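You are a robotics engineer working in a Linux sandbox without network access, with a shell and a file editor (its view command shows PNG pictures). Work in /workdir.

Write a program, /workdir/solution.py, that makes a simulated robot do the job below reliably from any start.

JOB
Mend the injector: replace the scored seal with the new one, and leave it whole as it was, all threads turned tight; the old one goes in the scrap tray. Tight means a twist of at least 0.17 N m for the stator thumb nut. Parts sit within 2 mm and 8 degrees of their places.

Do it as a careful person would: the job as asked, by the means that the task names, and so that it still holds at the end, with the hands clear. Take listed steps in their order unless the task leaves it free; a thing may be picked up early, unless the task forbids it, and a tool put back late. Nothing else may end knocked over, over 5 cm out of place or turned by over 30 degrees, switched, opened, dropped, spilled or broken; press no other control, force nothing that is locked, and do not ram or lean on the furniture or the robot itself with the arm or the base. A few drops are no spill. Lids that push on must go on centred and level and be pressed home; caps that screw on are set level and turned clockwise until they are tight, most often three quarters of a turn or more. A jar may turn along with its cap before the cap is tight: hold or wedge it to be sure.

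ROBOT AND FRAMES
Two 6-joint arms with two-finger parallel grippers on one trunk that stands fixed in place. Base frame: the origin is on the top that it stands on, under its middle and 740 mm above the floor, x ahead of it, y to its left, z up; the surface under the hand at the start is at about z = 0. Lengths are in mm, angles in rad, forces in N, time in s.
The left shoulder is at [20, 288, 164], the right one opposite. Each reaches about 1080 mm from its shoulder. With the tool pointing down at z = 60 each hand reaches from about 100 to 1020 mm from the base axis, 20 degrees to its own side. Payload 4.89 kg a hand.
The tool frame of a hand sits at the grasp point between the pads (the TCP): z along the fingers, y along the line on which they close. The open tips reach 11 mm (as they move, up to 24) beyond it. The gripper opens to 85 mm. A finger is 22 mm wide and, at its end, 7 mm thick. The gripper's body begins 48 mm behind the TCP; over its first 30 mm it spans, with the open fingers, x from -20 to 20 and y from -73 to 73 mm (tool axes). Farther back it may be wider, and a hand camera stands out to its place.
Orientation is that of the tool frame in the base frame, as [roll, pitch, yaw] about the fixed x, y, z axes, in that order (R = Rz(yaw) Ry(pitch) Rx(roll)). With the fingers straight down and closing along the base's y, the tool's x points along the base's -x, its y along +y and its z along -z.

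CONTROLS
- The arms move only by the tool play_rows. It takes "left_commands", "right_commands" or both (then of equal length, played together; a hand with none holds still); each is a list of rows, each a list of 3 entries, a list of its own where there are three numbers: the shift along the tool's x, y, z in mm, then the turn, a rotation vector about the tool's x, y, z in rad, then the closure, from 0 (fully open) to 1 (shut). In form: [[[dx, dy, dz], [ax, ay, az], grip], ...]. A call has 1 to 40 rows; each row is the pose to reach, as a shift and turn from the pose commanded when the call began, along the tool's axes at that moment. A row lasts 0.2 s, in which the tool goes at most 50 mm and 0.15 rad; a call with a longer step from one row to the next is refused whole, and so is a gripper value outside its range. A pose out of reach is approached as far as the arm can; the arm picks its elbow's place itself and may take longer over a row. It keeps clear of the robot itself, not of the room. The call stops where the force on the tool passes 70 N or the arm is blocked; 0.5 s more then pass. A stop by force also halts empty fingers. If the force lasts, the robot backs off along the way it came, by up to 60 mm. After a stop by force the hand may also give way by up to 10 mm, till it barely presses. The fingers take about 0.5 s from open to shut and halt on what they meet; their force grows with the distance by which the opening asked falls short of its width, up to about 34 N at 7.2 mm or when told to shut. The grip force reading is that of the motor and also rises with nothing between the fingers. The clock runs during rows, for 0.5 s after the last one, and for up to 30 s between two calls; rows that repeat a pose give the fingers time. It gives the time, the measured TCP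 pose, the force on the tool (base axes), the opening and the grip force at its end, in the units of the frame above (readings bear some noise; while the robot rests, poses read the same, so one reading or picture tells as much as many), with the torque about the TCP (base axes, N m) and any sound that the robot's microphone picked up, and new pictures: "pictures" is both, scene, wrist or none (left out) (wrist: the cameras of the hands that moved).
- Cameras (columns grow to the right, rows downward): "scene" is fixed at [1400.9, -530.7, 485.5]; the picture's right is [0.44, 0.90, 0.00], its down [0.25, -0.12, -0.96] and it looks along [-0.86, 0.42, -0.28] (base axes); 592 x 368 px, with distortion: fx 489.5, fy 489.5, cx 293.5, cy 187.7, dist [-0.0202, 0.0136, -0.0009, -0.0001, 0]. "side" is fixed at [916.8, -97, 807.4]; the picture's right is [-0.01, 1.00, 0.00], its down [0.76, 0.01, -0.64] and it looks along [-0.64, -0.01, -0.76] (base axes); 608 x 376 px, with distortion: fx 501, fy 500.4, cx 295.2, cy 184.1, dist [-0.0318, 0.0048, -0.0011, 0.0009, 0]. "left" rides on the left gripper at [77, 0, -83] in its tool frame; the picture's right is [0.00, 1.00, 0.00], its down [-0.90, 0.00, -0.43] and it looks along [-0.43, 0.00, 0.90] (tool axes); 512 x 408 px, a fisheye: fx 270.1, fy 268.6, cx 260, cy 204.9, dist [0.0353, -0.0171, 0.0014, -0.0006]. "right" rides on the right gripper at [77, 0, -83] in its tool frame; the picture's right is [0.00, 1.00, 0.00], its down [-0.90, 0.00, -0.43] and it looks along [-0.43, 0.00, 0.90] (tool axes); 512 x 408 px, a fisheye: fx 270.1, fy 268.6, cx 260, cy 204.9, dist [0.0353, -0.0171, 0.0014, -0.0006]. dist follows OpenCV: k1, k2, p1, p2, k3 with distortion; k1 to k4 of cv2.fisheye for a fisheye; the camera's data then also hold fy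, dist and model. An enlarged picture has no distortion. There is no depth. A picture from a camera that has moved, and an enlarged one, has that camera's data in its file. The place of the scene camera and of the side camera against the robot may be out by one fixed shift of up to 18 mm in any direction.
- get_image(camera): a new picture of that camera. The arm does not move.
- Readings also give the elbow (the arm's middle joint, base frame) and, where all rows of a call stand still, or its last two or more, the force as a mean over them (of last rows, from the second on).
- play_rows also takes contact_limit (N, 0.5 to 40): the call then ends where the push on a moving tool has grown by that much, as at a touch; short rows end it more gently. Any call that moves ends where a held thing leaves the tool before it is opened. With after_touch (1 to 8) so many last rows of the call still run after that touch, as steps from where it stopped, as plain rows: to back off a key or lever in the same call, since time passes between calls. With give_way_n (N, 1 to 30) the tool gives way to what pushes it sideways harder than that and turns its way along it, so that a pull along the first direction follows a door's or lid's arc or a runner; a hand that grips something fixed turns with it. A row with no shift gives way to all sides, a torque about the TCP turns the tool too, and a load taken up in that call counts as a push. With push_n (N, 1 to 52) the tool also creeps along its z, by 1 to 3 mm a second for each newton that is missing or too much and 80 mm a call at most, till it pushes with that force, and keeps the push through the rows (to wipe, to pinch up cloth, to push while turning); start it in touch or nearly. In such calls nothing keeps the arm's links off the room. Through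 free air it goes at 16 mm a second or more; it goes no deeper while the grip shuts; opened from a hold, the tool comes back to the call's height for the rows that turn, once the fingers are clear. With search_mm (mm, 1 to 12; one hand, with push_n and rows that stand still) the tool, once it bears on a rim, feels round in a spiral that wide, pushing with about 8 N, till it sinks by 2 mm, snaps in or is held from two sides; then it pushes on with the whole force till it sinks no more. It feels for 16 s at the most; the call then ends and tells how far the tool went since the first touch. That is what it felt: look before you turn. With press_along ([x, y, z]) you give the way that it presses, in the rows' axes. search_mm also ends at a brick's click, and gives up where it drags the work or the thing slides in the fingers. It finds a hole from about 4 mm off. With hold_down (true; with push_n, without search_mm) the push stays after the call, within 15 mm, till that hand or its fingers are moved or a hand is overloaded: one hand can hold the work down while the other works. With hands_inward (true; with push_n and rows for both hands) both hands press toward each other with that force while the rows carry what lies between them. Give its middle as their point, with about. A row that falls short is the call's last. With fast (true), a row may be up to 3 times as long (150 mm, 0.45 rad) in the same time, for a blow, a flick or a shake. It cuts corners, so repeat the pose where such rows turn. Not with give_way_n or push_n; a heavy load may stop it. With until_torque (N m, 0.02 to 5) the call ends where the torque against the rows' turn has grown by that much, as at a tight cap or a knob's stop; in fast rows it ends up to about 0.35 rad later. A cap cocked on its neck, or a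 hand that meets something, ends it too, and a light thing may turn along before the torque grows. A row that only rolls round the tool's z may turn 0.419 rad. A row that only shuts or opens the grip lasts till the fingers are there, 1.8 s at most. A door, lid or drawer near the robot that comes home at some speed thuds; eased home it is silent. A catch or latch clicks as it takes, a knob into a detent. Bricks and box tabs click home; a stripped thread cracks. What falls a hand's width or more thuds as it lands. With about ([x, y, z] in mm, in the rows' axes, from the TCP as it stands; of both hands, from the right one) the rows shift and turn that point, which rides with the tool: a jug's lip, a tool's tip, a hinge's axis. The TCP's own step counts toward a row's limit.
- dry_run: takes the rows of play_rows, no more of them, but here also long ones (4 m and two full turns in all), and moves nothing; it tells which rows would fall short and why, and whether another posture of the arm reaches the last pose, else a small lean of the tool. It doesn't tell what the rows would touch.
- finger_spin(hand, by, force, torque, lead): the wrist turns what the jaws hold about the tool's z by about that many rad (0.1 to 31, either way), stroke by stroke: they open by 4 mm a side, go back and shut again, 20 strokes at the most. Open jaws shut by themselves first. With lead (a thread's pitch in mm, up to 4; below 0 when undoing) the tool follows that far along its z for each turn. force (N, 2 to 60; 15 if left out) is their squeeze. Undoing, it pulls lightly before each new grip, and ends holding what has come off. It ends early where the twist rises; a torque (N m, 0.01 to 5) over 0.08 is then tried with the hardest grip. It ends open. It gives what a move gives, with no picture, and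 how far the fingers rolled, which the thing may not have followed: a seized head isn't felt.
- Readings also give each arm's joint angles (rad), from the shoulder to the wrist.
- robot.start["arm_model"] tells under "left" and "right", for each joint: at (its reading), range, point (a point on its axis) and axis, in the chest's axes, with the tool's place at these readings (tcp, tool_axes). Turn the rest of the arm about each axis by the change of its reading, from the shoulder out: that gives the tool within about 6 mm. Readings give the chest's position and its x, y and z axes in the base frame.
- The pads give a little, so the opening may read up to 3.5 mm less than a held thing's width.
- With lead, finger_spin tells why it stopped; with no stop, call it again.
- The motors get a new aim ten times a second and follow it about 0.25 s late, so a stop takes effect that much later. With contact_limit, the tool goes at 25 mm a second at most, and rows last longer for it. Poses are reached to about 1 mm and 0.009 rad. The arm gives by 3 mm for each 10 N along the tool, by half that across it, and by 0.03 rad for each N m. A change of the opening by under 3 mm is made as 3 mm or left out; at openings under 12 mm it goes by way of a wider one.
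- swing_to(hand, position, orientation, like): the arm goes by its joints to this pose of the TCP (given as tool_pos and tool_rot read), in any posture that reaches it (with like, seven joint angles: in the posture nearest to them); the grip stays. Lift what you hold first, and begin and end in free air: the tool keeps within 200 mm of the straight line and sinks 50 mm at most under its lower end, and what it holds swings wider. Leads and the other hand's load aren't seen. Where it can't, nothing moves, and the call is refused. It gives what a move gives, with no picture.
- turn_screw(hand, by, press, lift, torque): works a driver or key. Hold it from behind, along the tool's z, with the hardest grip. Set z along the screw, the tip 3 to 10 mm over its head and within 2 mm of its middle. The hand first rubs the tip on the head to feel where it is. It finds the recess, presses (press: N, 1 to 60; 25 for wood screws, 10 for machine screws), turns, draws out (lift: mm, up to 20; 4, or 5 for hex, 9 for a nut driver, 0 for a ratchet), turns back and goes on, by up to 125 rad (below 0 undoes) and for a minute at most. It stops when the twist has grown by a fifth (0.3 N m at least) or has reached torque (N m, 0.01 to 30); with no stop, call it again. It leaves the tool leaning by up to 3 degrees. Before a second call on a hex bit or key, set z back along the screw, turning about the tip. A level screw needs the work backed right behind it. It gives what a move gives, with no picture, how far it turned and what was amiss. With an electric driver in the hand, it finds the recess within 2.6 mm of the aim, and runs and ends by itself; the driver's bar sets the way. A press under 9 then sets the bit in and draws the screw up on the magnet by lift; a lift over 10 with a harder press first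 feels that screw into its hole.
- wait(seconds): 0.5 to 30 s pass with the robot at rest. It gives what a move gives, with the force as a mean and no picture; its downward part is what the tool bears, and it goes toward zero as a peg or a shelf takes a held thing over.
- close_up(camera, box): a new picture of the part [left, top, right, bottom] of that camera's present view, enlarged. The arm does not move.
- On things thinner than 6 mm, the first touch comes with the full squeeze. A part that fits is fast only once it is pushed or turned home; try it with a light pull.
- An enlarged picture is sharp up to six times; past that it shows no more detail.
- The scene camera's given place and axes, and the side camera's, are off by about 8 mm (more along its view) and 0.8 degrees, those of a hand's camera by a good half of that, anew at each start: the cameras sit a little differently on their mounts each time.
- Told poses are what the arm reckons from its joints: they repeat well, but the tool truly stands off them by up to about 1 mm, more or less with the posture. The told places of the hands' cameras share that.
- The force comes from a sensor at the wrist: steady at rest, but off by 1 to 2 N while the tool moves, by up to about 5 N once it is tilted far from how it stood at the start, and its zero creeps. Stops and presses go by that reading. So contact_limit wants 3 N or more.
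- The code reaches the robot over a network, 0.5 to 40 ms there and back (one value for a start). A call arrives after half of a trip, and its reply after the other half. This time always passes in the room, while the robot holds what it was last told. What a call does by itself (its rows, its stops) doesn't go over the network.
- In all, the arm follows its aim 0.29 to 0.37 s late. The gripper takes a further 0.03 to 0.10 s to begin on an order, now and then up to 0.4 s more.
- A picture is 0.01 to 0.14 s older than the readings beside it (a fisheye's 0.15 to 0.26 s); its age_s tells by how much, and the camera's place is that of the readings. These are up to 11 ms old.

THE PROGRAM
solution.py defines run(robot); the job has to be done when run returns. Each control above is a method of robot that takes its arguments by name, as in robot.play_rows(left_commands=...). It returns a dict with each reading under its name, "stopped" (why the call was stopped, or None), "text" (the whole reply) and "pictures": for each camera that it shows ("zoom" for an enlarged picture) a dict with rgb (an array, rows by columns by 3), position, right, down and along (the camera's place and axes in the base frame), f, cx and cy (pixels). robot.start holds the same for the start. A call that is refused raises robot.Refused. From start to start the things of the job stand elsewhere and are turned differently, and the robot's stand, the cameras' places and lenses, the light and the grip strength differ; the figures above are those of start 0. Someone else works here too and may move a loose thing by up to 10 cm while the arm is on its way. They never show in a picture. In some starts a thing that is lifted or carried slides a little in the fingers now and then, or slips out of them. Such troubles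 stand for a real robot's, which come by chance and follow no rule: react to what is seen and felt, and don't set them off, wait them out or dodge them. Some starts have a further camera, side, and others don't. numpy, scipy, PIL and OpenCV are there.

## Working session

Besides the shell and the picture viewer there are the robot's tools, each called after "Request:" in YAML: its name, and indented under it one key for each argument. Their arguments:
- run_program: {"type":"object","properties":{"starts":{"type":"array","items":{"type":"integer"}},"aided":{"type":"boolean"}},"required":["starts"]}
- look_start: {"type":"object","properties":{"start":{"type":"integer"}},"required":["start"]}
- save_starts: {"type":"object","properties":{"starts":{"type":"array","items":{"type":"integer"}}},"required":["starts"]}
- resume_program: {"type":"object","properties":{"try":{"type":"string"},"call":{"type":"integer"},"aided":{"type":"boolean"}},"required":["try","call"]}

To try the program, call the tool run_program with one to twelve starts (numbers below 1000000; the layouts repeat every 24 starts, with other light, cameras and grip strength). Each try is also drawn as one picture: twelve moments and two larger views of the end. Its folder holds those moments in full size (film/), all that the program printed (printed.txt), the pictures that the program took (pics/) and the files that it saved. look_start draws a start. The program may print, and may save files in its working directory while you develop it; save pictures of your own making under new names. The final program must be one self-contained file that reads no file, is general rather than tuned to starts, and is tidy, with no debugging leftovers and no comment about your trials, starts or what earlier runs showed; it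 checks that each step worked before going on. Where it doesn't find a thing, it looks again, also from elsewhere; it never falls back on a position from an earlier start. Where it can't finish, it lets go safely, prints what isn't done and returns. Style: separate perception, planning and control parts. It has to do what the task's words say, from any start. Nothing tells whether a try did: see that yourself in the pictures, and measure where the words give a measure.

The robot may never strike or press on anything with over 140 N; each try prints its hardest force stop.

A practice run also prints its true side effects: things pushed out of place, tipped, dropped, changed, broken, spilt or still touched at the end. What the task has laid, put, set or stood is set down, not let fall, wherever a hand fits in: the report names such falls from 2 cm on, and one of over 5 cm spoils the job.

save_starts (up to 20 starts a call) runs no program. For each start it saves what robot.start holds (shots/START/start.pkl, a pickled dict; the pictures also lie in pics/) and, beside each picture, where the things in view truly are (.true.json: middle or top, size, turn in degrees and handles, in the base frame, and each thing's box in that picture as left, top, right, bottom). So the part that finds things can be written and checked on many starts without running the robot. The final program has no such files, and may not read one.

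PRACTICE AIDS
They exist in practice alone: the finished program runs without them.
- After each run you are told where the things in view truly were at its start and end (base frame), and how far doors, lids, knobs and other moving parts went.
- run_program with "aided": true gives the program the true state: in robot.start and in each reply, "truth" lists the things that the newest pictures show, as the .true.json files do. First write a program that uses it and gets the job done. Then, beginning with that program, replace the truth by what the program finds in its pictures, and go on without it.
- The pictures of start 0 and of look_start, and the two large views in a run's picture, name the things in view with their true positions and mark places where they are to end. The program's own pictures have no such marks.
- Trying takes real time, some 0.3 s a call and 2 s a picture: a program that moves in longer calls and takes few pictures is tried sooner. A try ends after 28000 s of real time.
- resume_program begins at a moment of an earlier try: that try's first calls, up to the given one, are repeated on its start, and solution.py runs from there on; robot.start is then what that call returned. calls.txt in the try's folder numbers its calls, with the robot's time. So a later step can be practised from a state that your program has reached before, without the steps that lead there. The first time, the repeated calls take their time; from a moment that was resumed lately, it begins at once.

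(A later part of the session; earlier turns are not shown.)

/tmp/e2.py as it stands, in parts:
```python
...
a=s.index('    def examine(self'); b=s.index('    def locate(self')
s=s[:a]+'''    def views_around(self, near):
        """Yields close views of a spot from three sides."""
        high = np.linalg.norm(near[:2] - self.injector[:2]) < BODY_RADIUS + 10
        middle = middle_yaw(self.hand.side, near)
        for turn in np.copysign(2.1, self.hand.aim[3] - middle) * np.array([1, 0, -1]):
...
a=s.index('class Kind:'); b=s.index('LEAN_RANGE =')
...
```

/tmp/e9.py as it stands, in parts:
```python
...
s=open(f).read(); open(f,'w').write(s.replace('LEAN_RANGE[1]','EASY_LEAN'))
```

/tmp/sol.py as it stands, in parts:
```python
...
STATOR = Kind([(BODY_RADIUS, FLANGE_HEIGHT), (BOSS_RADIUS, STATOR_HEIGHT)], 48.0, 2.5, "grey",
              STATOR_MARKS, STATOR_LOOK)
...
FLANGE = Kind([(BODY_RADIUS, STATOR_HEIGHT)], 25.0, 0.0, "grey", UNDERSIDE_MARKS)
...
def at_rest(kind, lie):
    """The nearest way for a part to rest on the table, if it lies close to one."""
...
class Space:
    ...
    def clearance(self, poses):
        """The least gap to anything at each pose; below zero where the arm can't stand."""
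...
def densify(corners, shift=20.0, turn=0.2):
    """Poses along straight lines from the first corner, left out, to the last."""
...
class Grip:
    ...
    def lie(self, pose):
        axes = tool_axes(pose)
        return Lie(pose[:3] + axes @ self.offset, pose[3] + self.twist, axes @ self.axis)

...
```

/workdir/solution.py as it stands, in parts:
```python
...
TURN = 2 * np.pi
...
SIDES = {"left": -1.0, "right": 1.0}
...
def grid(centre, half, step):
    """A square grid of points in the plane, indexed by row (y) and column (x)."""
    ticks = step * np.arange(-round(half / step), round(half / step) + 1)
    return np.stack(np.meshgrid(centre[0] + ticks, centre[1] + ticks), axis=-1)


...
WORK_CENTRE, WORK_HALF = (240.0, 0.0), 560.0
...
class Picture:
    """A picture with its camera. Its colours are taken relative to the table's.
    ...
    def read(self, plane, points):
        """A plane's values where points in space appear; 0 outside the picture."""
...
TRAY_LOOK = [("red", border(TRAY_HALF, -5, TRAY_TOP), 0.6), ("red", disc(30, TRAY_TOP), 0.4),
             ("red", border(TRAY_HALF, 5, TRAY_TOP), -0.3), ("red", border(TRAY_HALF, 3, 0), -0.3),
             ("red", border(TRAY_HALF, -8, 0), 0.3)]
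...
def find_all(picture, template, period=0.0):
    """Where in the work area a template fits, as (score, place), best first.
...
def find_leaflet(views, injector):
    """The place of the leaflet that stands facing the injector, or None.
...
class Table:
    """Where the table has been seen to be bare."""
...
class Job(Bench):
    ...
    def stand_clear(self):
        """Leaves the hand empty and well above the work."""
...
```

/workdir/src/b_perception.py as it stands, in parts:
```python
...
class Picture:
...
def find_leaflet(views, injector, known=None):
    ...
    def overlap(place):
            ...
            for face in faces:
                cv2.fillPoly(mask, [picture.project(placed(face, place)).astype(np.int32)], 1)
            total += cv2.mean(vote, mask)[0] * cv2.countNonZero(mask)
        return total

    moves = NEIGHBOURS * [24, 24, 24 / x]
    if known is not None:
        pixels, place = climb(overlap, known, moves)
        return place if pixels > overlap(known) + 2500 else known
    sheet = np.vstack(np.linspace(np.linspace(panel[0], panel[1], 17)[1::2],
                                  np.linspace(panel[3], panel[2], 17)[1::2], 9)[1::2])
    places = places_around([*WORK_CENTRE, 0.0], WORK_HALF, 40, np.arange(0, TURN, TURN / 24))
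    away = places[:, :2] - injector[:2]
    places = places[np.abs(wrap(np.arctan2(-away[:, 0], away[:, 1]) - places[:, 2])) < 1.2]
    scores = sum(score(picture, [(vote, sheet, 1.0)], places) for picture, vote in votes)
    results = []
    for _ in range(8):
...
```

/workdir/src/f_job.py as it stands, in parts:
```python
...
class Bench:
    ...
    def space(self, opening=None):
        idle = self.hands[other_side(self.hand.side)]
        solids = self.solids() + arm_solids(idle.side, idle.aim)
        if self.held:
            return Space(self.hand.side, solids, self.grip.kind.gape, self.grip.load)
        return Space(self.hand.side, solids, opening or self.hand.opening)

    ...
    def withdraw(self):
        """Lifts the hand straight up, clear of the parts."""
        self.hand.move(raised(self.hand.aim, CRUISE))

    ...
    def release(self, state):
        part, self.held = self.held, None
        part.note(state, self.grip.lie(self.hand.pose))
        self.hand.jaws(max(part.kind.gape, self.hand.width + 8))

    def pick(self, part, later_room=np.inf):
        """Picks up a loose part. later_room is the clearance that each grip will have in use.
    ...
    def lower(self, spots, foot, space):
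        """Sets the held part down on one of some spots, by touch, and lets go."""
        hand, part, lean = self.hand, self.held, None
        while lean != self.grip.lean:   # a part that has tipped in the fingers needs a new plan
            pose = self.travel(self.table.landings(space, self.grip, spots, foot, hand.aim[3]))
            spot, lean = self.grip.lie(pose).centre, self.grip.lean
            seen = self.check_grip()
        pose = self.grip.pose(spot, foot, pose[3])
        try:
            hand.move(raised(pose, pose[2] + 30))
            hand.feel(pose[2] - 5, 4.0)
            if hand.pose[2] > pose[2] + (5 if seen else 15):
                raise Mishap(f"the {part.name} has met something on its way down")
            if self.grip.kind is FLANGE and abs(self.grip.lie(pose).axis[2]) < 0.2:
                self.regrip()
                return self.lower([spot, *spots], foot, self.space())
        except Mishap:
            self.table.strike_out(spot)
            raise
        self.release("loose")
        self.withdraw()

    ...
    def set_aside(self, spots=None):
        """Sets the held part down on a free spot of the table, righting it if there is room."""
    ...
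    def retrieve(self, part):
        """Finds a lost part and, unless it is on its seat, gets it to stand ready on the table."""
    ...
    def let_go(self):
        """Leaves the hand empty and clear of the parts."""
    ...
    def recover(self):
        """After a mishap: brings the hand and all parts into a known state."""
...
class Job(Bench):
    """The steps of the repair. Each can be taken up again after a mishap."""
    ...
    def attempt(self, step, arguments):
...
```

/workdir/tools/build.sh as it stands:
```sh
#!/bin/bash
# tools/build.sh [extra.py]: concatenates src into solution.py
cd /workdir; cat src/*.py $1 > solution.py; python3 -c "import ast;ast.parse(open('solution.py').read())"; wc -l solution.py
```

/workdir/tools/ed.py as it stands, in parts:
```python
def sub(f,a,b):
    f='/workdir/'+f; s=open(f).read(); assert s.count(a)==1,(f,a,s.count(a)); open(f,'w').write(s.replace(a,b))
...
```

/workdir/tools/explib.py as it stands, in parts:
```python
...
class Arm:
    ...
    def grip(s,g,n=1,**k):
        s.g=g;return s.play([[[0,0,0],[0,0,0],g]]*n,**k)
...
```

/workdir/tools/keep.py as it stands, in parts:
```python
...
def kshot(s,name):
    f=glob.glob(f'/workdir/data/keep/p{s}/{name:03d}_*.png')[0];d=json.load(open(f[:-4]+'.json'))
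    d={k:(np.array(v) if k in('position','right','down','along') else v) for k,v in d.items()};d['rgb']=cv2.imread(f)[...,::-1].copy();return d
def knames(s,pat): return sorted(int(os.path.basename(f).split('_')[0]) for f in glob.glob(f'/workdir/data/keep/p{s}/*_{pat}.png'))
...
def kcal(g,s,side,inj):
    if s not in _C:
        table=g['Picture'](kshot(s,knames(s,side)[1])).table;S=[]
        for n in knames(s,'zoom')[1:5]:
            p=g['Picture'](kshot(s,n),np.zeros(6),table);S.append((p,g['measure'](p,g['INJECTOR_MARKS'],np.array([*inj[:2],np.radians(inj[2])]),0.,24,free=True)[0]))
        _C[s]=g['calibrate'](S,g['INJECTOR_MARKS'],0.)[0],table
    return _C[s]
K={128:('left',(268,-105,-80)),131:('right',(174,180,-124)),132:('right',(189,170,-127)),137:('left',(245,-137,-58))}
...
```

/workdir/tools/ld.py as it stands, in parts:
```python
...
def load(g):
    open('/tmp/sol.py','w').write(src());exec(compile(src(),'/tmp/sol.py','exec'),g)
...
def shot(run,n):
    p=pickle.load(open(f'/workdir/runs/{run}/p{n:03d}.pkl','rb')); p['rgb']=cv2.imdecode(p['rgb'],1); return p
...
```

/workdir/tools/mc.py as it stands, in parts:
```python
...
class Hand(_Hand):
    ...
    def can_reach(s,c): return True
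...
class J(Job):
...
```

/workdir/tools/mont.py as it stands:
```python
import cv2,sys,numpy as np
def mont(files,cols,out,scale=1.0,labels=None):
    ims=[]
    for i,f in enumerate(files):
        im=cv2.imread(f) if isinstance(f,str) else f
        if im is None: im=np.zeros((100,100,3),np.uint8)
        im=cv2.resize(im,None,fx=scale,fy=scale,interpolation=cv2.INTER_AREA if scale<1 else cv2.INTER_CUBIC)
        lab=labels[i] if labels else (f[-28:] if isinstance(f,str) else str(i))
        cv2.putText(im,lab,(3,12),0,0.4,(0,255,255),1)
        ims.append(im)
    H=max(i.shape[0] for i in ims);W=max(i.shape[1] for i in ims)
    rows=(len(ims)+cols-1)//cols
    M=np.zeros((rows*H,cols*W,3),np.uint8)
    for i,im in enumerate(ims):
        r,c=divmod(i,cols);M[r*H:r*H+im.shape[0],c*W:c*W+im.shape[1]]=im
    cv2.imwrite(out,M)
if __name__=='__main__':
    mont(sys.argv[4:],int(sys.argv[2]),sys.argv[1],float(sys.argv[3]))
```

```bash
cd /workdir && cat tools/mc.py; cat tools/mc2; cat tools/faults.py; cat tools/ld.py; cat dev.py; nproc; ls runs | tail -30; df -h /workdir | tail -1
```

```text
"offline Monte-Carlo of the planning: kinematic hand, true places instead of pictures. mc.py layouts what n"
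import sys,time,copy,collections;sys.path.insert(0,'/workdir/tools')
from ld import *;load(globals())
pl=lambda t:np.array([*t.get('centre',t.get('top'))[:2],np.radians(t['yaw'])])
_Hand=Hand
class Hand(_Hand):
    def __init__(s,robot,side):
        h=_Hand(robot,side);s.side,s.aim,s.aim_axes,s.opening,s.mount,s.shot,s.w=side,h.aim,h.aim_axes,85.,np.zeros(6),robot.pics[side],85.
    pose=property(lambda s:s.aim.copy());axes=property(lambda s:s.aim_axes);width=property(lambda s:s.w);holds=True
    def _play(s,rows,**k): return None
    def jaws(s,o): s.opening=o;s.w=o+10
    def feel(s,h,f,step=2): s.aim[2]=h+(5 if f==4 else 0);return False
    def can_reach(s,c): return True
    def wide_view(s): return Picture(s.shot)
class R: pass
class J(Job):
    def check_grip(s): return True
    def let_go(s): pass
    def sight_injector(s,yaw=None): s.look_at('injector',s.injector,JIG_TOP,100,yaw)
    def sight_tray(s): s.travel(viewing_poses(s.space(),at_height(s.tray,TRAY_TOP),s.hand.aim[3],name='tray'))
    def sight(s,p): s.look_at(p.name,p.place,p.kind.height,30)
    def calibrate_camera(s): s.hand.mount=np.ones(6)*1e-6; s.hand.jaws(42); s.sight_injector()
    def examine(s,part,near):
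        if np.linalg.norm(near[:2]-s.true.centre[:2])>45: return None
        list(s.views_around(near));s.n+=1;return s.true
    def search(s,*a): yield np.r_[s.true.centre[:2],0.]
    def release(s,state):
        k=s.held.kind;l=s.grip.lie(s.hand.pose);s.true=at_rest(k,l);Job.release(s,state)
Hand.close_view=lambda *a:None
def base(n):
    p,t,l,st=survey(n);r=R();r.start=dict(st,pictures=p);r.pics=p;j=J(r);j.survey();j.injector=pl(t['valve stator']);j.tray=pl(t['scrap']);j.new_seal.place=pl(t['new seal'])
    for h in j.hands.values(): h.shot=None
    j.calibrate_camera();return j
def strip(j,k):
    for p in j.parts[:k]:
        j.sight_injector();p.place=j.seat_of(p)
        if p.kind is NUT:
            lo,hi=j.strokes_at(p);j.close_on(p,[np.r_[p.place[:2],126.5,hi,0]],24);j.take(p);j.withdraw()
        else: j.pull_off(p,20)
        if p is j.old_seal: j.sight_tray();j.lower(tray_spots(j.tray),TRAY_FLOOR,j.space().without('tray floor'))
        else: j.set_aside()
def sample(j,part,c,lo,hi,rng):
    part.state='lost';sp=Space('left',j.solids()+[post('b',b,80,100) for b in ARM_BASE.values()])
    for _ in range(1000):
        q=c[:2]+rng.uniform(lo,hi)*bearing(rng.uniform(0,TURN))
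        if sp.distance(at_height(q,3.))>part.kind.radius+(6 if part.kind is NUT else 2) and q[0]>-60: return q
if __name__=='__main__':
  tot=collections.Counter()
  for n in eval(sys.argv[1]):
    j0=base(n);rng=np.random.default_rng(n);j1=copy.deepcopy(j0,{id(k):k for k in(NUT,STATOR,NEW_SEAL,OLD_SEAL)});strip(j1,5)
    for what in sys.argv[2].split(','):
      for i in range(int(sys.argv[3])):
        j=copy.deepcopy(j0 if what=='drop' else j1,{id(k):k for k in(NUT,STATOR,NEW_SEAL,OLD_SEAL)});j.n=0
        for p,k in zip(j.parts,(NUT,NUT,NUT,STATOR,OLD_SEAL,NEW_SEAL)): p.kind=k
        part={'seal':j.new_seal,'flip':j.new_seal,'stator':j.stator}.get(what) or j.nuts[i%3]
        if what=='drop': part.place=j.seat_of(part)
        q=sample(j,part,part.place,*{'drop':(60,180),'flip':(0,60)}.get(what,(40,100)),rng)
        quarters={'flip':2,'nut':i%2,'drop':(1,1,2,0)[i%4]}.get(what,0)
        j.true=Lie(at_height(q,part.kind.rests[quarters]),rng.uniform(0,6),(UP,at_height(bearing(rng.uniform(0,TURN)),0.),-UP)[quarters]);t0=time.process_time();first=j.true
        try:
            j.retrieve(part);j.attempt(j.pick,(part,));j.sight_injector();[j.strokes_at(x) for x in j.nuts];tot[what,'ok']+=1;tot[what,'looks']+=j.n
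        except Mishap as e:
            import traceback;tot[what,'bad']+=1
            print(n,j.hand.side,what,first.centre.round(),first.axis.round(1),j.n,str(e)[:22],'<'.join(f.name for f in traceback.extract_tb(e.__traceback__)[::-1][1:4]),'%.0fs'%(time.process_time()-t0),flush=True)
  print(sorted(tot.items()))
#!/bin/bash
cd /workdir; export OMP_NUM_THREADS=1 OPENBLAS_NUM_THREADS=1
python3 tools/mc.py "range(24,48,2)" $1 $2 > /tmp/mc_a.txt 2>&1 & python3 tools/mc.py "range(25,48,2)" $1 $2 > /tmp/mc_b.txt 2>&1; wait
"usage: faults.py '{start:[names]}' -> builds solution.py with dev.py and the fault table"
import sys,os,pickle;sys.path.insert(0,'/workdir/tools')
from ld import *
F=dict(nutlift=lambda n,z,*a:('withdraw<remove_nut',n,z,*a),nutdown=lambda n,z,*a:('lower<set_aside<remove_nut',n,z,*a),
 nutpick=lambda n,z,*a:('withdraw<pick<fit_nut',n,z,*a),nutmate=lambda n,z,*a:('mate<fit_nut',n,z,*a),nutway=lambda n:('travel<lower<set_aside<remove_nut',n,0),
 stlift=lambda z,*a:('pull_off<remove_stator',1,z,*a),stdown=lambda z,*a:('lower<set_aside<remove_stator',1,z,*a),stmate=lambda z,*a:('mate<fit_stator',1,z,*a),
 oldlift=lambda z,*a:('pull_off<scrap',1,z,*a),olddown=lambda z,*a:('lower<scrap',1,z,*a),oldway=lambda:('travel<sight_tray<scrap',1,0),
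 newpick=lambda z,*a:('withdraw<pick<fit_new',1,z,*a),newmate=lambda z,*a:('mate<fit_new',1,z,*a),newway=lambda:('sight_injector<fit_new',1,0))
T=[]
for s,fs in eval(sys.argv[1] if len(sys.argv)>1 else '{}',F).items():
    r=survey(s)[3] if s>=24 else pickle.load(open(f'/workdir/shots/{s}/start.pkl','rb'))
    T.append((list(r['left_tool_pos'])+list(r['right_tool_pos']),fs))
os.system('/workdir/tools/build.sh dev.py');open('/workdir/solution.py','a').write('_FAULTS = %r\n'%T)
import pickle,glob,json,numpy as np,sys
sys.path.insert(0,'/workdir/tools')
def survey(s):
    return pickle.load(open(f'/workdir/data/survey{s}.pkl','rb'))
def src():
    return ''.join(open(f).read() for f in sorted(glob.glob('/workdir/src/*.py')))
def load(g):
    open('/tmp/sol.py','w').write(src());exec(compile(src(),'/tmp/sol.py','exec'),g)
np.set_printoptions(precision=2,suppress=True,linewidth=170)
from mont import mont
import cv2,re
def shot(run,n):
    p=pickle.load(open(f'/workdir/runs/{run}/p{n:03d}.pkl','rb')); p['rgb']=cv2.imdecode(p['rgb'],1); return p
import os
def log(run): return open(f'/workdir/runs/{run}/'+('log.txt' if os.path.exists(f'/workdir/runs/{run}/log.txt') else 'printed.txt')).read().split('\n')
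def nums(s): return [float(x) for x in re.findall(r'-?\d+\.?\d*(?:e-?\d+)?',s)]
def mount_of(run):
    l=[l for l in log(run) if l.startswith('   calibrate')]; return np.array(nums(l[-1])[:6]) if l else np.zeros(6)
def shots(run,pat):
    "(n, following measure lines) of pictures whose stack matches"
    L=log(run); out=[]
    for i,l in enumerate(L):
        m=re.match(r'#(\d+) (close_up|get_image) (.*)',l)
        if m:
            ms=[]; j=i+1
            while j<len(L) and L[j].startswith('   '): ms.append(L[j]); j+=1
            if re.search(pat,l+' '.join(ms)): out.append((int(m.group(1)),ms))
    return out
def table_of(g,run,side=None):
    "table colour of the working hand's camera, from the survey"
    L=log(run); hand=[l for l in L if 'jaws<calibrate_camera' in l][0].split()[2]
    ns=[n for n,_ in shots(run,'wide_view<survey')]
    return g['Picture'](shot(run,ns[0] if hand=='l' else ns[1])).table
def pic(g,run,n):
    return g['Picture'](shot(run,n),mount_of(run),table_of(g,run))
def bgr(p): return np.ascontiguousarray((p.shot if hasattr(p,'shot') else p)['rgb'][...,::-1])
def cases(): return pickle.load(open('/workdir/data/cases.pkl','rb'))
def case_pics(g,c): return [g['Picture'](dict(s,rgb=cv2.imdecode(s['rgb'],1)),c['mount'],c['table']) for s in c['shots']]


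# ---- dev logging (not part of the final program)
import time as _t, pickle as _pk, sys as _sys
np.set_printoptions(precision=2, suppress=True, linewidth=200)
_log = open('log.txt', 'w', buffering=1); _print = print
def print(*a):
    _print(*a, file=_log)
    if not str(a[0]).startswith(('#', '   ')): _print('[%d]' % _S['n'], *a)
_run, _measure, _cal = run, measure, calibrate
_N = {id(v): k for k, v in list(globals().items()) if k.endswith('_MARKS')}
_S = dict(n=0, clock=0, pics=0)
def measure(picture, marks, guess, height, reach, *a, **k):
    fix, fit = _measure(picture, marks, guess, height, reach, *a, **k)
    print('   measure', _N.get(id(marks)), 'guess', np.array(guess), '%.1f' % height, '->', fix[:4], np.round(fix[4:] * 1000), 'fit %.2f' % fit)
    return fix, fit
def calibrate(*a):
    r = _cal(*a); print('   calibrate', *r); return r
import re as _re
_fs = fit_shape
def fit_shape(*a):
    r = _fs(*a); print('   fit_shape blob', a[2], '->', *r); return r
def _fault(s, where, k):
    h = 'left' if 'left_commands' in k else 'right'; rows = k[h + '_commands']
    for f in _S['faults']:
        if f[1] > 0 and _re.search(f[0], where):
            last = _S['last']; R = Rotation.from_euler('xyz', last[h + '_tool_rot']).as_matrix(); z0 = last[h + '_tool_pos'][2]
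            if last[h + '_grip_force'] < 10 or last[h + '_grip_width'] < 5: continue
            hit = [i for i, r in enumerate(rows) if (z0 + (R @ r[0])[2] - f[2]) * (z0 - f[2]) <= 0] if f[2] else [len(rows) // 2]
            if not hit: continue
            f[1] -= 1
            if f[1]: continue
            i = hit[0]; end = list(rows[i]); g = end[2]
            if f[2]: end[0] = [float(v) for v in np.array(end[0]) * (f[2] - z0) / (R @ end[0])[2]]
            wide = 1 - (last[h + '_grip_width'] + 6) / 85
            side = [float(v) for v in np.add(end[0], [f[3] if len(f) > 3 else 0, 0, 0])]
            tilt = [end[1][0], end[1][1] + (f[4] if len(f) > 4 else 0), end[1][2]]; half = [float(v) for v in np.mean([tilt, end[1]], 0)]
            r = s.r.play_rows(**{h + '_commands': rows[:i] + [end, [side, half, g], [side, tilt, g], [side, tilt, g]] + 3 * [[side, tilt, wide]] + [[end[0], half, wide], [end[0], end[1], wide], end]})
            print('FAULT', f, where)
            return dict(r, stopped='injected: the held thing left the tool')
class _Spy:
    def __init__(s, robot): s.r = robot; s.start = robot.start; s.Refused = robot.Refused
    def __getattr__(s, name):
        def call(**k):
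            f = _sys._getframe(1); names = []
            while f and f.f_code.co_name not in ('attempt', 'run'):
                if not f.f_code.co_name.startswith('_'): names.append(f.f_code.co_name)
                f = f.f_back
            where = '<'.join(names); r = _fault(s, where, k) if name == 'play_rows' else None
            if r is None: r = getattr(s.r, name)(**k)
            _S['n'] += 1
            if name == 'play_rows': _S['last'] = r
            if name == 'dry_run':
                if 'short' in r['text']: print('#%d DRY' % _S['n'], where, r['text'][:200])
                return r
            if name == 'play_rows':
                h = 'left' if 'left_commands' in k else 'right'; R = Rotation.from_euler('xyz', r[h + '_tool_rot']).as_matrix()
                extra = ' | '.join(l[:110] for l in r['text'].split('\n') if not l.startswith(('left', 'right', 'chest', 'clock')))
                print('#%d %.0f' % (_S['n'], r['clock']), h[0], where, r[h + '_tool_pos'], '%.0f' % np.degrees(np.arctan2(R[0, 1], -R[1, 1])), 'F', r[h + '_ft_force'], 'Tz', r[h + '_wrist_torque'][2], 'w', r[h + '_grip_width'], r[h + '_grip_force'], extra)
            else:
                print('#%d' % _S['n'], name, where)
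                for c, p in r.get('pictures', {}).items():
                    _pk.dump(dict(p, rgb=cv2.imencode('.png', p['rgb'])[1]), open('p%03d.pkl' % _S['n'], 'wb'))
            return r
        return call
def run(robot):
    t = _t.time(); _S['faults'] = [list(f) for key, fs in _FAULTS for f in fs if np.allclose(key, np.r_[robot.start['left_tool_pos'], robot.start['right_tool_pos']], atol=0.6)]
    try: _run(_Spy(robot))
    finally: print('real %.0f cpu %.0f' % (_t.time() - t, _t.process_time()))
2
038_start111
038_start112
038_start113
038_start114
039_start114
040_start114
041_start114
041_start115
041_start116
041_start117
041_start118
041_start119
041_start120
041_start121
041_start122
041_start123
041_start124
041_start125
042_start126
042_start127
042_start128
042_start129
042_start130
042_start131
042_start132
042_start133
042_start134
042_start135
042_start136
042_start137
/dev/vda        252G  8.1G   74G  10% /
```

```bash
cd /workdir && cat tools/ed.py && python3 - <<'E'
import sys;sys.path.insert(0,'tools')
from ed import sub
sub('src/b_perception.py','overlap(known) + 2500','overlap(known) + 5000')
sub('src/f_job.py','''            except Mishap:
                self.let_go()
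                if not seal_in_tray''','''            except Mishap:
                self.recover()
                if not seal_in_tray''')
E
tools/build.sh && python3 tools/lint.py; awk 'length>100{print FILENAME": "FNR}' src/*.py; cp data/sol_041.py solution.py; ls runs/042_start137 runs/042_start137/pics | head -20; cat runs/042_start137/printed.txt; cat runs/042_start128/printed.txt
```

```text
def sub(f,a,b):
    f='/workdir/'+f; s=open(f).read(); assert s.count(a)==1,(f,a,s.count(a)); open(f,'w').write(s.replace(a,b))
def cut(f,a,b,new):
    f='/workdir/'+f; s=open(f).read(); i=s.index(a); j=s.index(b,i) if b else len(s); open(f,'w').write(s[:i]+new+s[j:])
2106 solution.py
unused globals []
unused members []
unknown members {'STEP'}
long 1695         if self.space().clearance(densify([hand.aim, pose])).min() < 0 or not hand.can_reach([pose]):
src/f_job.py: 346
runs/042_start137:
calls.txt
film
film.png
pics
printed.txt
solution.py

runs/042_start137/pics:
000_left.json
000_left.png
000_right.json
000_right.png
000_scene.json
000_scene.png
000_side.json
000_side.png
006_left.json
006_left.png
007_right.json
Trying again: the left hand didn't get there: stopped in row 8 (left hand): the held thing left the tool; the commanded pose is now the measured one.
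Trying again: the stator isn't to be seen.
Trying again: the stator isn't to be seen.
Trying again: the stator isn't to be seen.
Trying again: the stator isn't to be seen.
Trying again: the stator isn't to be seen.
Trying again: the stator isn't to be seen.
Giving up: the stator isn't to be seen. Not done: take off the stator; put the old seal in the scrap tray; fit the new seal; put the stator back; screw the first nut tight; screw the second nut tight; screw the third nut tight.
Trying again: the new seal isn't between the fingers.
Trying again: the left hand didn't get there: stopped in row 5 (left hand): the held thing left the tool; the commanded pose is now the measured one.
Trying again: the left hand didn't get there: stopped in row 6 (left hand): the held thing left the tool; the commanded pose is now the measured one.
Trying again: there is no free way for the hand.
Trying again: there is no free way for the hand.
Trying again: there is no free way for the hand.
Trying again: there is no free way for the hand.
Trying again: there is no free way for the hand.
Giving up: there is no free way for the hand. Not done: screw the third nut tight.
```

```bash
cd /workdir && python3 - <<'E'
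import sys;sys.path.insert(0,'tools')
from ed import sub
sub('src/f_job.py','''        if self.space().clearance(densify([hand.aim, pose])).min() < 0 or not hand.can_reach([pose]):
''','''        room = self.space().clearance(densify([hand.aim, pose])).min()
        if room < 0 or not hand.can_reach([pose]):
''')
sub('tools/mc.py','''        k=s.held.kind;l=s.grip.lie(s.hand.pose);s.true=at_rest(k,l);Job.release(s,state)''','''        k=s.held.kind;l=s.grip.lie(s.hand.pose)
        if s.grip.kind is FLANGE: l=l._replace(centre=l.centre-(FLANGE.centre-STATOR.centre)*l.axis)
        s.true=at_rest(k,l);Job.release(s,state);s.log.append(('H' if s.helping else 'w')+str(round(s.true.axis[2])))''')
sub('tools/mc.py','''    def let_go(s): pass
''','''    def let_go(s):
        if s.held: s.withdraw();s.set_aside()
''')
sub('tools/mc.py','''class J(Job):
''','''class J(Job):
    log=[]
''')
sub('tools/mc.py',"""part={'seal':j.new_seal,'flip':j.new_seal,'stator':j.stator}""","""j.log=[];part={'seal':j.new_seal,'flip':j.new_seal,'stator':j.stator,'sflip':j.stator}""")
sub('tools/mc.py',"""if what=='drop': part.place""","""if what in('drop','sflip'): part.place""")
sub('tools/mc.py',"""{'drop':(60,180),'flip':(0,60)}""","""{'drop':(60,180),'flip':(0,60),'sflip':(90,220),'far':(100,330)}""")
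sub('tools/mc.py',"""{'flip':2,'nut':i%2,""","""{'flip':2,'sflip':2,'far':1,'nut':i%2,""")
sub('tools/mc.py',"""j.retrieve(part);j.attempt(j.pick,(part,));""","""j.attempt(lambda:(j.recover(),j.pick(part)),());tot[what,'help']+=any(l[0]=='H' for l in j.log);""")
sub('tools/mc.py',"""j.n,str(e)[:22],""","""j.n,j.log,str(e)[:32],""")
sub('tools/mc.py',"""class R: pass""","""class R: pass
_p=print
def print(*a,**k):
    if not str(a[0]).startswith('Trying') or os.environ.get('V'): _p(*a,**k)""")
E
time V=1 OMP_NUM_THREADS=1 python3 tools/mc.py "[41,36]" sflip 2
```

```text
[(('sflip', 'help'), 0), (('sflip', 'looks'), 8), (('sflip', 'ok'), 4)]
real	0m45.629s
user	0m38.202s
sys	0m7.335s
```

```bash
cd /workdir && python3 tools/faults.py; (nice tools/mc2 sflip,far 4 >/dev/null 2>&1 &)
```

```text
2176 solution.py
```

Request:
run_program:
  starts: [137,132,131,128]

```text
start 137: the program ran to its end; ended at 845 s after 380 calls; force stops 0; side effects: none; picture: runs/043_start137/film.png
truly, at the start (base frame, mm): new seal middle [359.0, -243.0, 4.0], turned 135.0 degrees; valve stator middle [245.0, -137.0, 81.0], turned -58.0 degrees; stator thumb nut middle [271.0, -121.0, 99.0], turned -58.0 degrees; stator thumb nut middle [219.0, -123.0, 99.0], turned -58.0 degrees; stator thumb nut middle [246.0, -167.0, 99.0], turned -58.0 degrees; scrap top [119.0, 44.0, 4.0], turned -58.0 degrees; leaflet middle [551.0, -17.0, 133.0], turned -68.0 degrees; injector body middle [245.0, -137.0, 49.0], turned -58.0 degrees
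truly, at the end (base frame, mm): new seal middle [245.0, -137.0, 71.0], turned 62.0 degrees; valve stator middle [244.0, -137.0, 81.0], turned -58.0 degrees; stator thumb nut middle [270.0, -121.0, 99.0], turned 97.0 degrees; stator thumb nut middle [218.0, -123.0, 99.0], turned 91.0 degrees; stator thumb nut middle [246.0, -167.0, 99.0], turned 103.0 degrees; scored seal middle [119.0, 39.0, 8.0], turned -79.0 degrees; scrap top [119.0, 44.0, 4.0], turned -58.0 degrees; injector body middle [245.0, -137.0, 49.0], turned -58.0 degrees; scrap tray middle [119.0, 44.0, 13.0], turned -58.0 degrees; leaflet middle [551.0, -17.0, 133.0], turned -68.0 degrees
[376] The injector is mended, and the old seal is in the scrap tray.
[380] real 1398 cpu 15

start 132: the program ran to its end; ended at 875 s after 406 calls; force stops 0; side effects: none; picture: runs/043_start132/film.png
truly, at the start (base frame, mm): new seal middle [52.0, 154.0, 4.0], turned 98.0 degrees; valve stator middle [189.0, 170.0, 81.0], turned -127.0 degrees; stator thumb nut middle [213.0, 152.0, 99.0], turned -127.0 degrees; stator thumb nut middle [193.0, 200.0, 99.0], turned -127.0 degrees; stator thumb nut middle [162.0, 158.0, 99.0], turned -127.0 degrees; scrap top [313.0, 352.0, 4.0], turned -127.0 degrees; scrap tray middle [313.0, 352.0, 13.0], turned -127.0 degrees
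truly, at the end (base frame, mm): new seal middle [189.0, 170.0, 71.0], turned 113.0 degrees; valve stator middle [190.0, 170.0, 81.0], turned -127.0 degrees; stator thumb nut middle [213.0, 152.0, 99.0], turned -1.0 degrees; stator thumb nut middle [193.0, 200.0, 99.0], turned 33.0 degrees; stator thumb nut middle [162.0, 158.0, 99.0], turned 30.0 degrees; scored seal middle [317.0, 354.0, 8.0], turned -168.0 degrees; scrap top [313.0, 352.0, 4.0], turned -127.0 degrees; injector body middle [189.0, 170.0, 49.0], turned -127.0 degrees; leaflet middle [464.0, 78.0, 133.0], turned -125.0 degrees; scrap tray middle [313.0, 352.0, 13.0], turned -127.0 degrees
[281] Trying again: the right hand didn't get there: stopped in row 5 (right hand): the held thing left the tool; the commanded pose is now the measured one.
[402] The injector is mended, and the old seal is in the scrap tray.
[406] real 1337 cpu 15

start 131: the program ran to its end; ended at 813 s after 364 calls; force stops 0; side effects: none; picture: runs/043_start131/film.png
truly, at the start (base frame, mm): new seal middle [145.0, 48.0, 4.0], turned 121.0 degrees; valve stator middle [174.0, 180.0, 81.0], turned -124.0 degrees; stator thumb nut middle [199.0, 163.0, 99.0], turned -124.0 degrees; stator thumb nut middle [176.0, 209.0, 99.0], turned -124.0 degrees; stator thumb nut middle [147.0, 167.0, 99.0], turned -124.0 degrees; scrap top [290.0, 367.0, 4.0], turned -124.0 degrees; leaflet middle [443.0, 125.0, 133.0], turned -114.0 degrees; scrap tray middle [290.0, 367.0, 13.0], turned -124.0 degrees; injector body middle [174.0, 180.0, 49.0], turned -124.0 degrees
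truly, at the end (base frame, mm): new seal middle [174.0, 180.0, 71.0], turned 116.0 degrees; valve stator middle [174.0, 180.0, 81.0], turned -124.0 degrees; stator thumb nut middle [199.0, 163.0, 99.0], turned 28.0 degrees; stator thumb nut middle [176.0, 210.0, 99.0], turned 9.0 degrees; stator thumb nut middle [147.0, 167.0, 99.0], turned -2.0 degrees; scrap top [290.0, 367.0, 4.0], turned -124.0 degrees; injector body middle [174.0, 180.0, 49.0], turned -124.0 degrees; leaflet middle [443.0, 125.0, 133.0], turned -114.0 degrees; scrap tray middle [290.0, 367.0, 13.0], turned -124.0 degrees
[360] The injector is mended, and the old seal is in the scrap tray.
[364] real 1287 cpu 14

start 128: the program ran to its end; ended at 797 s after 364 calls; force stops 0; side effects: none; picture: runs/043_start128/film.png
truly, at the start (base frame, mm): new seal middle [187.0, -298.0, 4.0], turned -11.0 degrees; valve stator middle [268.0, -105.0, 81.0], turned -80.0 degrees; stator thumb nut middle [298.0, -100.0, 99.0], turned -80.0 degrees; stator thumb nut middle [249.0, -82.0, 99.0], turned -80.0 degrees; stator thumb nut middle [258.0, -133.0, 99.0], turned -80.0 degrees; scrap top [222.0, 110.0, 4.0], turned -80.0 degrees; leaflet middle [576.0, -173.0, 133.0], turned -89.0 degrees; lint free wipes box middle [727.0, -484.0, 35.0], turned -73.0 degrees; chemical jar middle [638.0, -798.0, 43.0], turned 17.0 degrees; amber bottle middle [765.0, -767.0, 88.0], turned 1.0 degrees; injector body middle [268.0, -105.0, 49.0], turned -80.0 degrees
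truly, at the end (base frame, mm): new seal middle [269.0, -105.0, 71.0], turned 40.0 degrees; valve stator middle [269.0, -105.0, 81.0], turned -81.0 degrees; stator thumb nut middle [298.0, -100.0, 99.0], turned 73.0 degrees; stator thumb nut middle [249.0, -82.0, 99.0], turned 77.0 degrees; stator thumb nut middle [258.0, -133.0, 99.0], turned 65.0 degrees; scored seal middle [220.0, 106.0, 8.0], turned -124.0 degrees; scrap top [222.0, 110.0, 4.0], turned -80.0 degrees; injector body middle [268.0, -105.0, 49.0], turned -81.0 degrees; leaflet middle [576.0, -173.0, 133.0], turned -89.0 degrees; scrap tray middle [222.0, 110.0, 13.0], turned -80.0 degrees
[360] The injector is mended, and the old seal is in the scrap tray.
[364] real 1275 cpu 14
```

```bash
cd /workdir && cp data/sol_041.py solution.py; cat probe5.py | head -30; cat tools/keep.py; cat /tmp/mc_a.txt /tmp/mc_b.txt; sed -n 120,145p runs/042_start137/calls.txt | cut -c1-200; ls data/keep/p137 | head -80 | tr '\n' ' '
```

```text
def run(robot):
    robot.start["pictures"] = robot.get_image(camera="right")["pictures"]
    hand = Hand(robot, "right")
    hand.opening = 22.0
    print("pose", hand.pose.round(2))
    tray = np.array([129.0, -198.0, np.radians(80)])
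    space = Space("right", [], 42.0)
    for x in (-22, 0, 8, 14, 18, 22, 30):
        spot = placed([(x, 0, 0)], tray)[0]
        goal = np.r_[spot[:2], TRAY_FLOOR + OLD_SEAL.hold, hand.aim[3], 0]
        print("spot", x, round(np.linalg.norm(goal[:2] - ARM_BASE["right"][:2])),
              hand.can_reach([raised(goal, 180), goal]), space.clearance(goal).round(1))
    for angle in (0.6, 1.25):
        for z in (24, 28, 36, 44, 55, 70, 90, 110, 126, 150, 180, 220):
            for turn in (0.0, 2.6):
                lo, hi = 170.0, 290.0
                for _ in range(6):
                    r = (lo + hi) / 2
                    xy = ARM_BASE["right"][:2] + r * bearing(angle)
                    far = ARM_BASE["right"][:2] + 330 * bearing(angle)
                    goal = np.r_[xy, z, middle_yaw("right", xy) + turn, 0]
                    via = np.r_[far, 230, middle_yaw("right", far) + turn, 0]
                    if hand.can_reach([via, raised(goal, 230), goal]):
                        hi = r
                    else:
                        lo = r
                xy = ARM_BASE["right"][:2] + hi * bearing(angle)
                goal = np.r_[xy, z, middle_yaw("right", xy) + turn, 0]
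"pictures of non-dev runs kept in data/keep/pN"
import sys;sys.path.insert(0,'/workdir/tools')
from ld import *
def kshot(s,name):
    f=glob.glob(f'/workdir/data/keep/p{s}/{name:03d}_*.png')[0];d=json.load(open(f[:-4]+'.json'))
    d={k:(np.array(v) if k in('position','right','down','along') else v) for k,v in d.items()};d['rgb']=cv2.imread(f)[...,::-1].copy();return d
def knames(s,pat): return sorted(int(os.path.basename(f).split('_')[0]) for f in glob.glob(f'/workdir/data/keep/p{s}/*_{pat}.png'))
_C={}
def kcal(g,s,side,inj):
    if s not in _C:
        table=g['Picture'](kshot(s,knames(s,side)[1])).table;S=[]
        for n in knames(s,'zoom')[1:5]:
            p=g['Picture'](kshot(s,n),np.zeros(6),table);S.append((p,g['measure'](p,g['INJECTOR_MARKS'],np.array([*inj[:2],np.radians(inj[2])]),0.,24,free=True)[0]))
        _C[s]=g['calibrate'](S,g['INJECTOR_MARKS'],0.)[0],table
    return _C[s]
K={128:('left',(268,-105,-80)),131:('right',(174,180,-124)),132:('right',(189,170,-127)),137:('left',(245,-137,-58))}
def kpic(g,s,n): return g['Picture'](kshot(s,n),*kcal(g,s,*K[s]))
24 left far [122. 304.  12.] [0.8 0.6 0. ] 0 [] the third nut isn't to be seen retrieve<recover<attempt 9s
29 left far [ 708. -236.   12.] [-0.3  0.9  0. ] 0 [] the first nut isn't to be seen retrieve<recover<attempt 6s
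35 right far [467. 417.  12.] [1.  0.2 0. ] 0 [] the third nut isn't to be seen retrieve<recover<attempt 6s
37 right far [ 51. 278.  12.] [0.1 1.  0. ] 8 [] the other arm can't get out of t get_help<seize<retrieve 41s
43 right far [170. 508.  12.] [1.  0.1 0. ] 0 [] the first nut isn't to be seen retrieve<recover<attempt 5s
43 right far [508. -32.  12.] [-0.5 -0.8  0. ] 0 [] the second nut isn't to be seen retrieve<recover<attempt 97s
[(('far', 'bad'), 5), (('far', 'help'), 0), (('far', 'looks'), 102), (('far', 'ok'), 43), (('sflip', 'help'), 0), (('sflip', 'looks'), 88), (('sflip', 'ok'), 48)]
120 327.6 s dry_run
121 329.5 s play_rows
122 329.5 s close_up
123 329.6 s dry_run
124 331.2 s play_rows
125 332.7 s play_rows
126 335.0 s play_rows
127 336.1 s play_rows
128 341.0 s play_rows
129 342.3 s play_rows
130 343.3 s dry_run
131 345.6 s play_rows
132 347.0 s play_rows
133 348.1 s play_rows
134 349.0 s play_rows
135 349.0 s dry_run
136 351.1 s play_rows
137 351.2 s close_up
138 351.4 s dry_run
139 353.3 s play_rows
140 353.3 s close_up
141 357.9 s dry_run
142 362.2 s play_rows
143 363.4 s play_rows
144 363.4 s close_up
145 367.9 s dry_run
000_left.json 000_left.png 000_right.json 000_right.png 000_scene.json 000_scene.png 000_side.json 000_side.png 006_left.json 006_left.png 007_right.json 007_right.png 013_zoom.json 013_zoom.png 018_zoom.json 018_zoom.png 026_zoom.json 026_zoom.png 031_zoom.json 031_zoom.png 034_zoom.json 034_zoom.png 038_zoom.json 038_zoom.png 072_zoom.json 072_zoom.png 080_zoom.json 080_zoom.png 110_zoom.json 110_zoom.png 118_zoom.json 118_zoom.png 145_zoom.json 145_zoom.png 152_zoom.json 152_zoom.png 169_zoom.json 169_zoom.png 172_zoom.json 172_zoom.png 176_zoom.json 176_zoom.png 181_zoom.json 181_zoom.png 185_left.json 185_left.png 189_zoom.json 189_zoom.png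 194_zoom.json 194_zoom.png 198_zoom.json 198_zoom.png 202_left.json 202_left.png 207_left.json 207_left.png 210_left.json 210_left.png 214_left.json 214_left.png 218_zoom.json 218_zoom.png 222_zoom.json 222_zoom.png 226_zoom.json 226_zoom.png 230_left.json 230_left.png 233_left.json 233_left.png 237_left.json 237_left.png 243_left.json 243_left.png 247_left.json 247_left.png 251_left.json 251_left.png 256_left.json 256_left.png 
```

```bash
cd /workdir && f=$(ls shots/0/pics/*scene.true.json); head -c 700 $f; echo; sed -n 200,216p runs/042_start132/calls.txt; tail -n 3 runs/042_start131/calls.txt runs/042_start128/calls.txt; cat runs/042_start131/printed.txt runs/042_start132/printed.txt| cut -c1-150; for s in 128 131 132 137; do ls data/keep/p$s | grep -E '(left|right).png' | head -4 | tr '\n' ' '; echo; done
```

```text
{"time_s": 0.0, "things": [{"name": "new seal", "centre": [217.0, 36.0, 4.0], "size": [32.0, 32.0, 9.0], "yaw": 21.0, "tilt": 0, "foot_top_z": [0.0, 9.0], "box": [294, 221, 306, 227]}, {"name": "valve stator", "centre": [317.0, -105.0, 81.0], "size": [78.0, 78.0, 38.0], "yaw": 142.0, "tilt": 0, "foot_top_z": [62.0, 100.0], "box": [252, 207, 283, 228]}, {"name": "stator thumb nut", "centre": [299.0, -128.0, 99.0], "size": [24.0, 24.0, 30.0], "yaw": 142.0, "tilt": 0, "foot_top_z": [84.0, 114.0], "box": [251, 201, 261, 215]}, {"name": "stator thumb nut", "centre": [347.0, -109.0, 99.0], "size": [24.0, 24.0, 30.0], "yaw": 142.0, "tilt": 0, "foot_top_z": [84.0, 114.0], "box": [265, 205, 275, 219]
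200 450.0 s play_rows
201 451.9 s play_rows
202 453.6 s play_rows
203 454.7 s play_rows
204 456.5 s play_rows
205 456.6 s dry_run
206 458.2 s play_rows
207 459.5 s play_rows
208 460.6 s play_rows
209 461.5 s play_rows
210 461.6 s dry_run
211 463.4 s play_rows
212 463.5 s close_up
213 463.7 s dry_run
214 467.8 s play_rows
215 467.9 s close_up
216 472.1 s dry_run
==> runs/042_start131/calls.txt <==
310 590.7 s play_rows
311 590.7 s dry_run
312 592.6 s play_rows

==> runs/042_start128/calls.txt <==
519 932.8 s play_rows
520 932.9 s dry_run
521 934.3 s play_rows
Trying again: the stator has met something on its way down.
Trying again: the stator isn't between the fingers.
Trying again: there is no free way for the hand.
Trying again: there is no free way for the hand.
Trying again: there is no free way for the hand.
Trying again: there is no free way for the hand.
Trying again: there is no free way for the hand.
Trying again: there is no free way for the hand.
Giving up: there is no free way for the hand. Not done: put the stator back; screw the first nut tight; screw the second nut tight; screw the third nu
Trying again: the right hand didn't get there: stopped in row 6 (right hand): the held thing left the tool; the commanded pose is now the measured one
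Trying again: the stator isn't to be seen.
Trying again: the stator isn't to be seen.
Trying again: the stator isn't to be seen.
Trying again: the stator isn't to be seen.
Trying again: the stator isn't to be seen.
Trying again: the stator isn't to be seen.
Giving up: the stator isn't to be seen. Not done: put the stator back; screw the first nut tight; screw the second nut tight; screw the third nut tigh
000_left.png 000_right.png 007_left.png 008_right.png 
000_left.png 000_right.png 006_left.png 007_right.png 
000_left.png 000_right.png 006_left.png 007_right.png 
000_left.png 000_right.png 006_left.png 007_right.png 
```

```bash
cd /workdir && cat > probe6.py <<'E'

# ---- probe: rebuild the job's state from kept data + truth, then go on unaided
import base64 as _b64, zlib as _z
def _resume(robot):
    things, pics = [], {}
    for cam in ("left", "right", "scene", "side"):
        try: r = robot.get_image(camera=cam)
        except robot.Refused: continue
        pics.update(r["pictures"]); t = r["truth"]; t = t["things"] if isinstance(t, dict) else t
        things += [x for x in t if not any(x["name"] == y["name"] and x.get("centre") == y.get("centre") for y in things)]
    robot.start["pictures"] = pics
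    for x in things: print('   ', x)
    D = min(_pk.loads(_z.decompress(_b64.b64decode(_DATA))), key=lambda d: abs(d["clock"] - robot.start["clock"]))
    job = Job(robot); job.hand = job.hands[D["side"]]
    job.hand.mount = D["mount"]
    for side in SIDES: job.hands[side].table = D["tables"][side]
    job.hand.opening = round(job.hand.width)
    job.injector, job.tray, job.leaflet = D["injector"], D["tray"], D["leaflet"]
    job.table = Table.__new__(Table); job.table.area = grid(WORK_CENTRE, WORK_HALF, 10); job.table.margins = D["margins"].astype(float)
    nuts = [x for x in things if x["name"] == "stator thumb nut" and x["centre"][2] < 60]
    for nut, x in zip(job.nuts[::-1], nuts):
        nut.state, nut.place = "loose", np.r_[x["centre"][:2], 0.0]
    for name, (state, place) in D["parts"].items():
        part = [p for p in job.parts if p.name == name][0]; part.state = state
        if place is not None: part.place = np.array(place, float)
    print('state', [(p.name, p.state, p.place) for p in job.parts])
    steps = list(job.steps())[D["first"]:D["last"]]
    try:
        job.attempt(job.recover, ())
        for _, step, arguments in steps: job.attempt(step, arguments)
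        print("done")
    except Mishap as e: print("Giving up", e)
    job.stand_clear()
_run = _resume
E
cat > tools/mkprobe.py <<'E'
"builds solution.py = src + dev + probe6 for resuming (aided) runs 042 of 128,131,132,137"
import sys,base64,zlib;sys.path.insert(0,'/workdir/tools')
from keep import *;load(globals())
X={137:dict(clock=349,first=5,last=6,parts={'stator':('lost',(245,-137,-1.01)),'new seal':('loose',(359,-243,2.36))}),
   132:dict(clock=461,first=8,last=9,parts={'stator':('lost',(300,100,0)),'new seal':('fitted',None),'old seal':('loose',(313,352,0))}),
   131:dict(clock=592,first=8,last=9,parts={'stator':('lost',(-20,129,0)),'new seal':('fitted',None),'old seal':('loose',(290,367,0))}),
   128:dict(clock=934,first=0,last=0,parts={'third nut':('lost',(131,-361,0)),'new seal':('fitted',None),'old seal':('loose',(222,110,0))})}
if not os.path.exists('/workdir/data/probe6.pkl'):
  out={}
  for s,(side,inj) in K.items():
    pics={h:Picture(kshot(s,knames(s,h)[1])) for h in SIDES};inj=np.array([*inj[:2],np.radians(inj[2])])
    views=[(p,np.zeros(p.shot['rgb'].shape[:2],bool)) for p in pics.values()]
    tray=max((h for p in pics.values() for h in find_all(p,TRAY_LOOK,TURN/2)),key=lambda h:h[0])[1]
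    out[s]=dict(side=side,mount=kcal(globals(),s,*K[s])[0],tables={h:p.table for h,p in pics.items()},injector=inj,tray=tray,leaflet=find_leaflet(views,inj),margins=Table(list(pics.values())).margins.astype(np.float16))
    print(s,tray,out[s]['leaflet'])
  pickle.dump(out,open('/workdir/data/probe6.pkl','wb'))
out=pickle.load(open('/workdir/data/probe6.pkl','rb'))
os.system('/workdir/tools/build.sh dev.py');open('/workdir/solution.py','a').write('_FAULTS = []\n_DATA = %r\n'%base64.b64encode(zlib.compress(pickle.dumps([dict(out[s],**X[s]) for s in X])))+open('/workdir/probe6.py').read())
E
python3 tools/mkprobe.py; python3 - <<'E'
import sys;sys.path.insert(0,'/workdir/tools')
from keep import *
print(knames(132,'zoom'))
for n in knames(132,'zoom')[10:30]: s=kshot(132,n);print(n,s['position'],s['f'])
E
```

```text
2176 solution.py
128 [229.2  104.9    1.75] [ 578.   -178.      4.74]
131 [297.07 371.89   0.96] [448.   124.     4.29]
132 [321.41 358.38   0.91] [466.    82.     4.11]
137 [129.75  32.75   2.14] [552.   -21.     5.09]
[14, 18, 22, 27, 30, 34, 66, 74, 102, 110, 137, 144, 156, 164, 178, 188, 198, 202, 231, 234, 249, 252, 256, 261, 302, 308, 311, 335, 338, 343, 372, 375, 380, 384, 418, 424, 427, 480, 483, 487, 492, 573, 576, 580, 585, 651, 660, 664, 693, 696, 700, 704, 741, 746, 749, 776, 779, 783, 812, 815, 819, 823, 857, 862, 865, 917, 920, 924, 928]
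137 [360.  187.4 263.1] 1286.2
144 [214.6 188.9 263.4] 885.3
156 [250.2 -36.6 262.6] 1260.7
164 [219.7 179.3 263.1] 539.9
178 [388.3 328.3 263. ] 1314.4
188 [ 91.4 143.9 262.9] 1421.8
198 [185.2 137.9 262.9] 539.9
202 [179.1  96.6 225.4] 1314.4
231 [178.3  93.4 238.6] 1570.8
234 [175.7 -92.2 262.5] 818.8
249 [183.  138.9 263. ] 541.5
252 [290.2  82.3 283.6] 960.1
256 [137.5  -6.1 282.7] 965.3
261 [137.6 171.5 282.8] 961.0
302 [-13.   49.  283.7] 823.8
308 [116.5  42.8 283.1] 960.1
311 [114.8  51.  283.3] 966.1
335 [-220.3  -14.4  283.6] 965.3
338 [-201.9  -36.9  283.5] 965.3
343 [-104.3   68.9  282.8] 822.5
```

Request:
resume_program:
  try: "042_start137"
  call: 134
  aided: true

```text
start 137: the program ran to its end; ended at 506 s after 85 calls; force stops 0; side effects: none; picture: runs/044_start137/film.png
truly, at the start (base frame, mm): new seal middle [359.0, -243.0, 4.0], turned 135.0 degrees; valve stator middle [245.0, -137.0, 81.0], turned -58.0 degrees; stator thumb nut middle [271.0, -121.0, 99.0], turned -58.0 degrees; stator thumb nut middle [219.0, -123.0, 99.0], turned -58.0 degrees; stator thumb nut middle [246.0, -167.0, 99.0], turned -58.0 degrees; scrap top [119.0, 44.0, 4.0], turned -58.0 degrees; leaflet middle [551.0, -17.0, 133.0], turned -68.0 degrees; injector body middle [245.0, -137.0, 49.0], turned -58.0 degrees
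truly, at the end (base frame, mm): new seal middle [359.0, -243.0, 4.0], turned 135.0 degrees; valve stator middle [344.0, 182.0, 19.0], turned -136.0 degrees; stator thumb nut middle [382.0, -101.0, 15.0], turned 117.0 degrees; stator thumb nut middle [101.0, -160.0, 15.0], turned 107.0 degrees; stator thumb nut middle [341.0, -21.0, 15.0], turned 120.0 degrees; scored seal middle [245.0, -137.0, 71.0], turned -58.0 degrees; scrap top [119.0, 44.0, 4.0], turned -58.0 degrees; amber bottle middle [361.0, 410.0, 50.0], turned -67.0 degrees; leaflet middle [551.0, -17.0, 133.0], turned -68.0 degrees; scrap tray middle [119.0, 44.0, 13.0], turned -58.0 degrees; injector body middle [245.0, -137.0, 49.0], turned -58.0 degrees
[4] state [('first nut', 'loose', array([341., -21.,   0.])), ('second nut', 'loose', array([ 101., -160.,    0.])), ('third nut', 'loose', array([ 382., -101.,    0.])), ('stator', 'lost', array([ 245.  , -137.  ,   -1.01])), ('old seal', 'fitted', None), ('new seal', 'loose', array([ 359.  , -243.  ,    2.36]))]
[55] Trying again: the left hand didn't get there: stopped in row 18 (left hand): the held thing left the tool; the commanded pose is now the measured one.
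[81] done
[85] real 185 cpu 46
```

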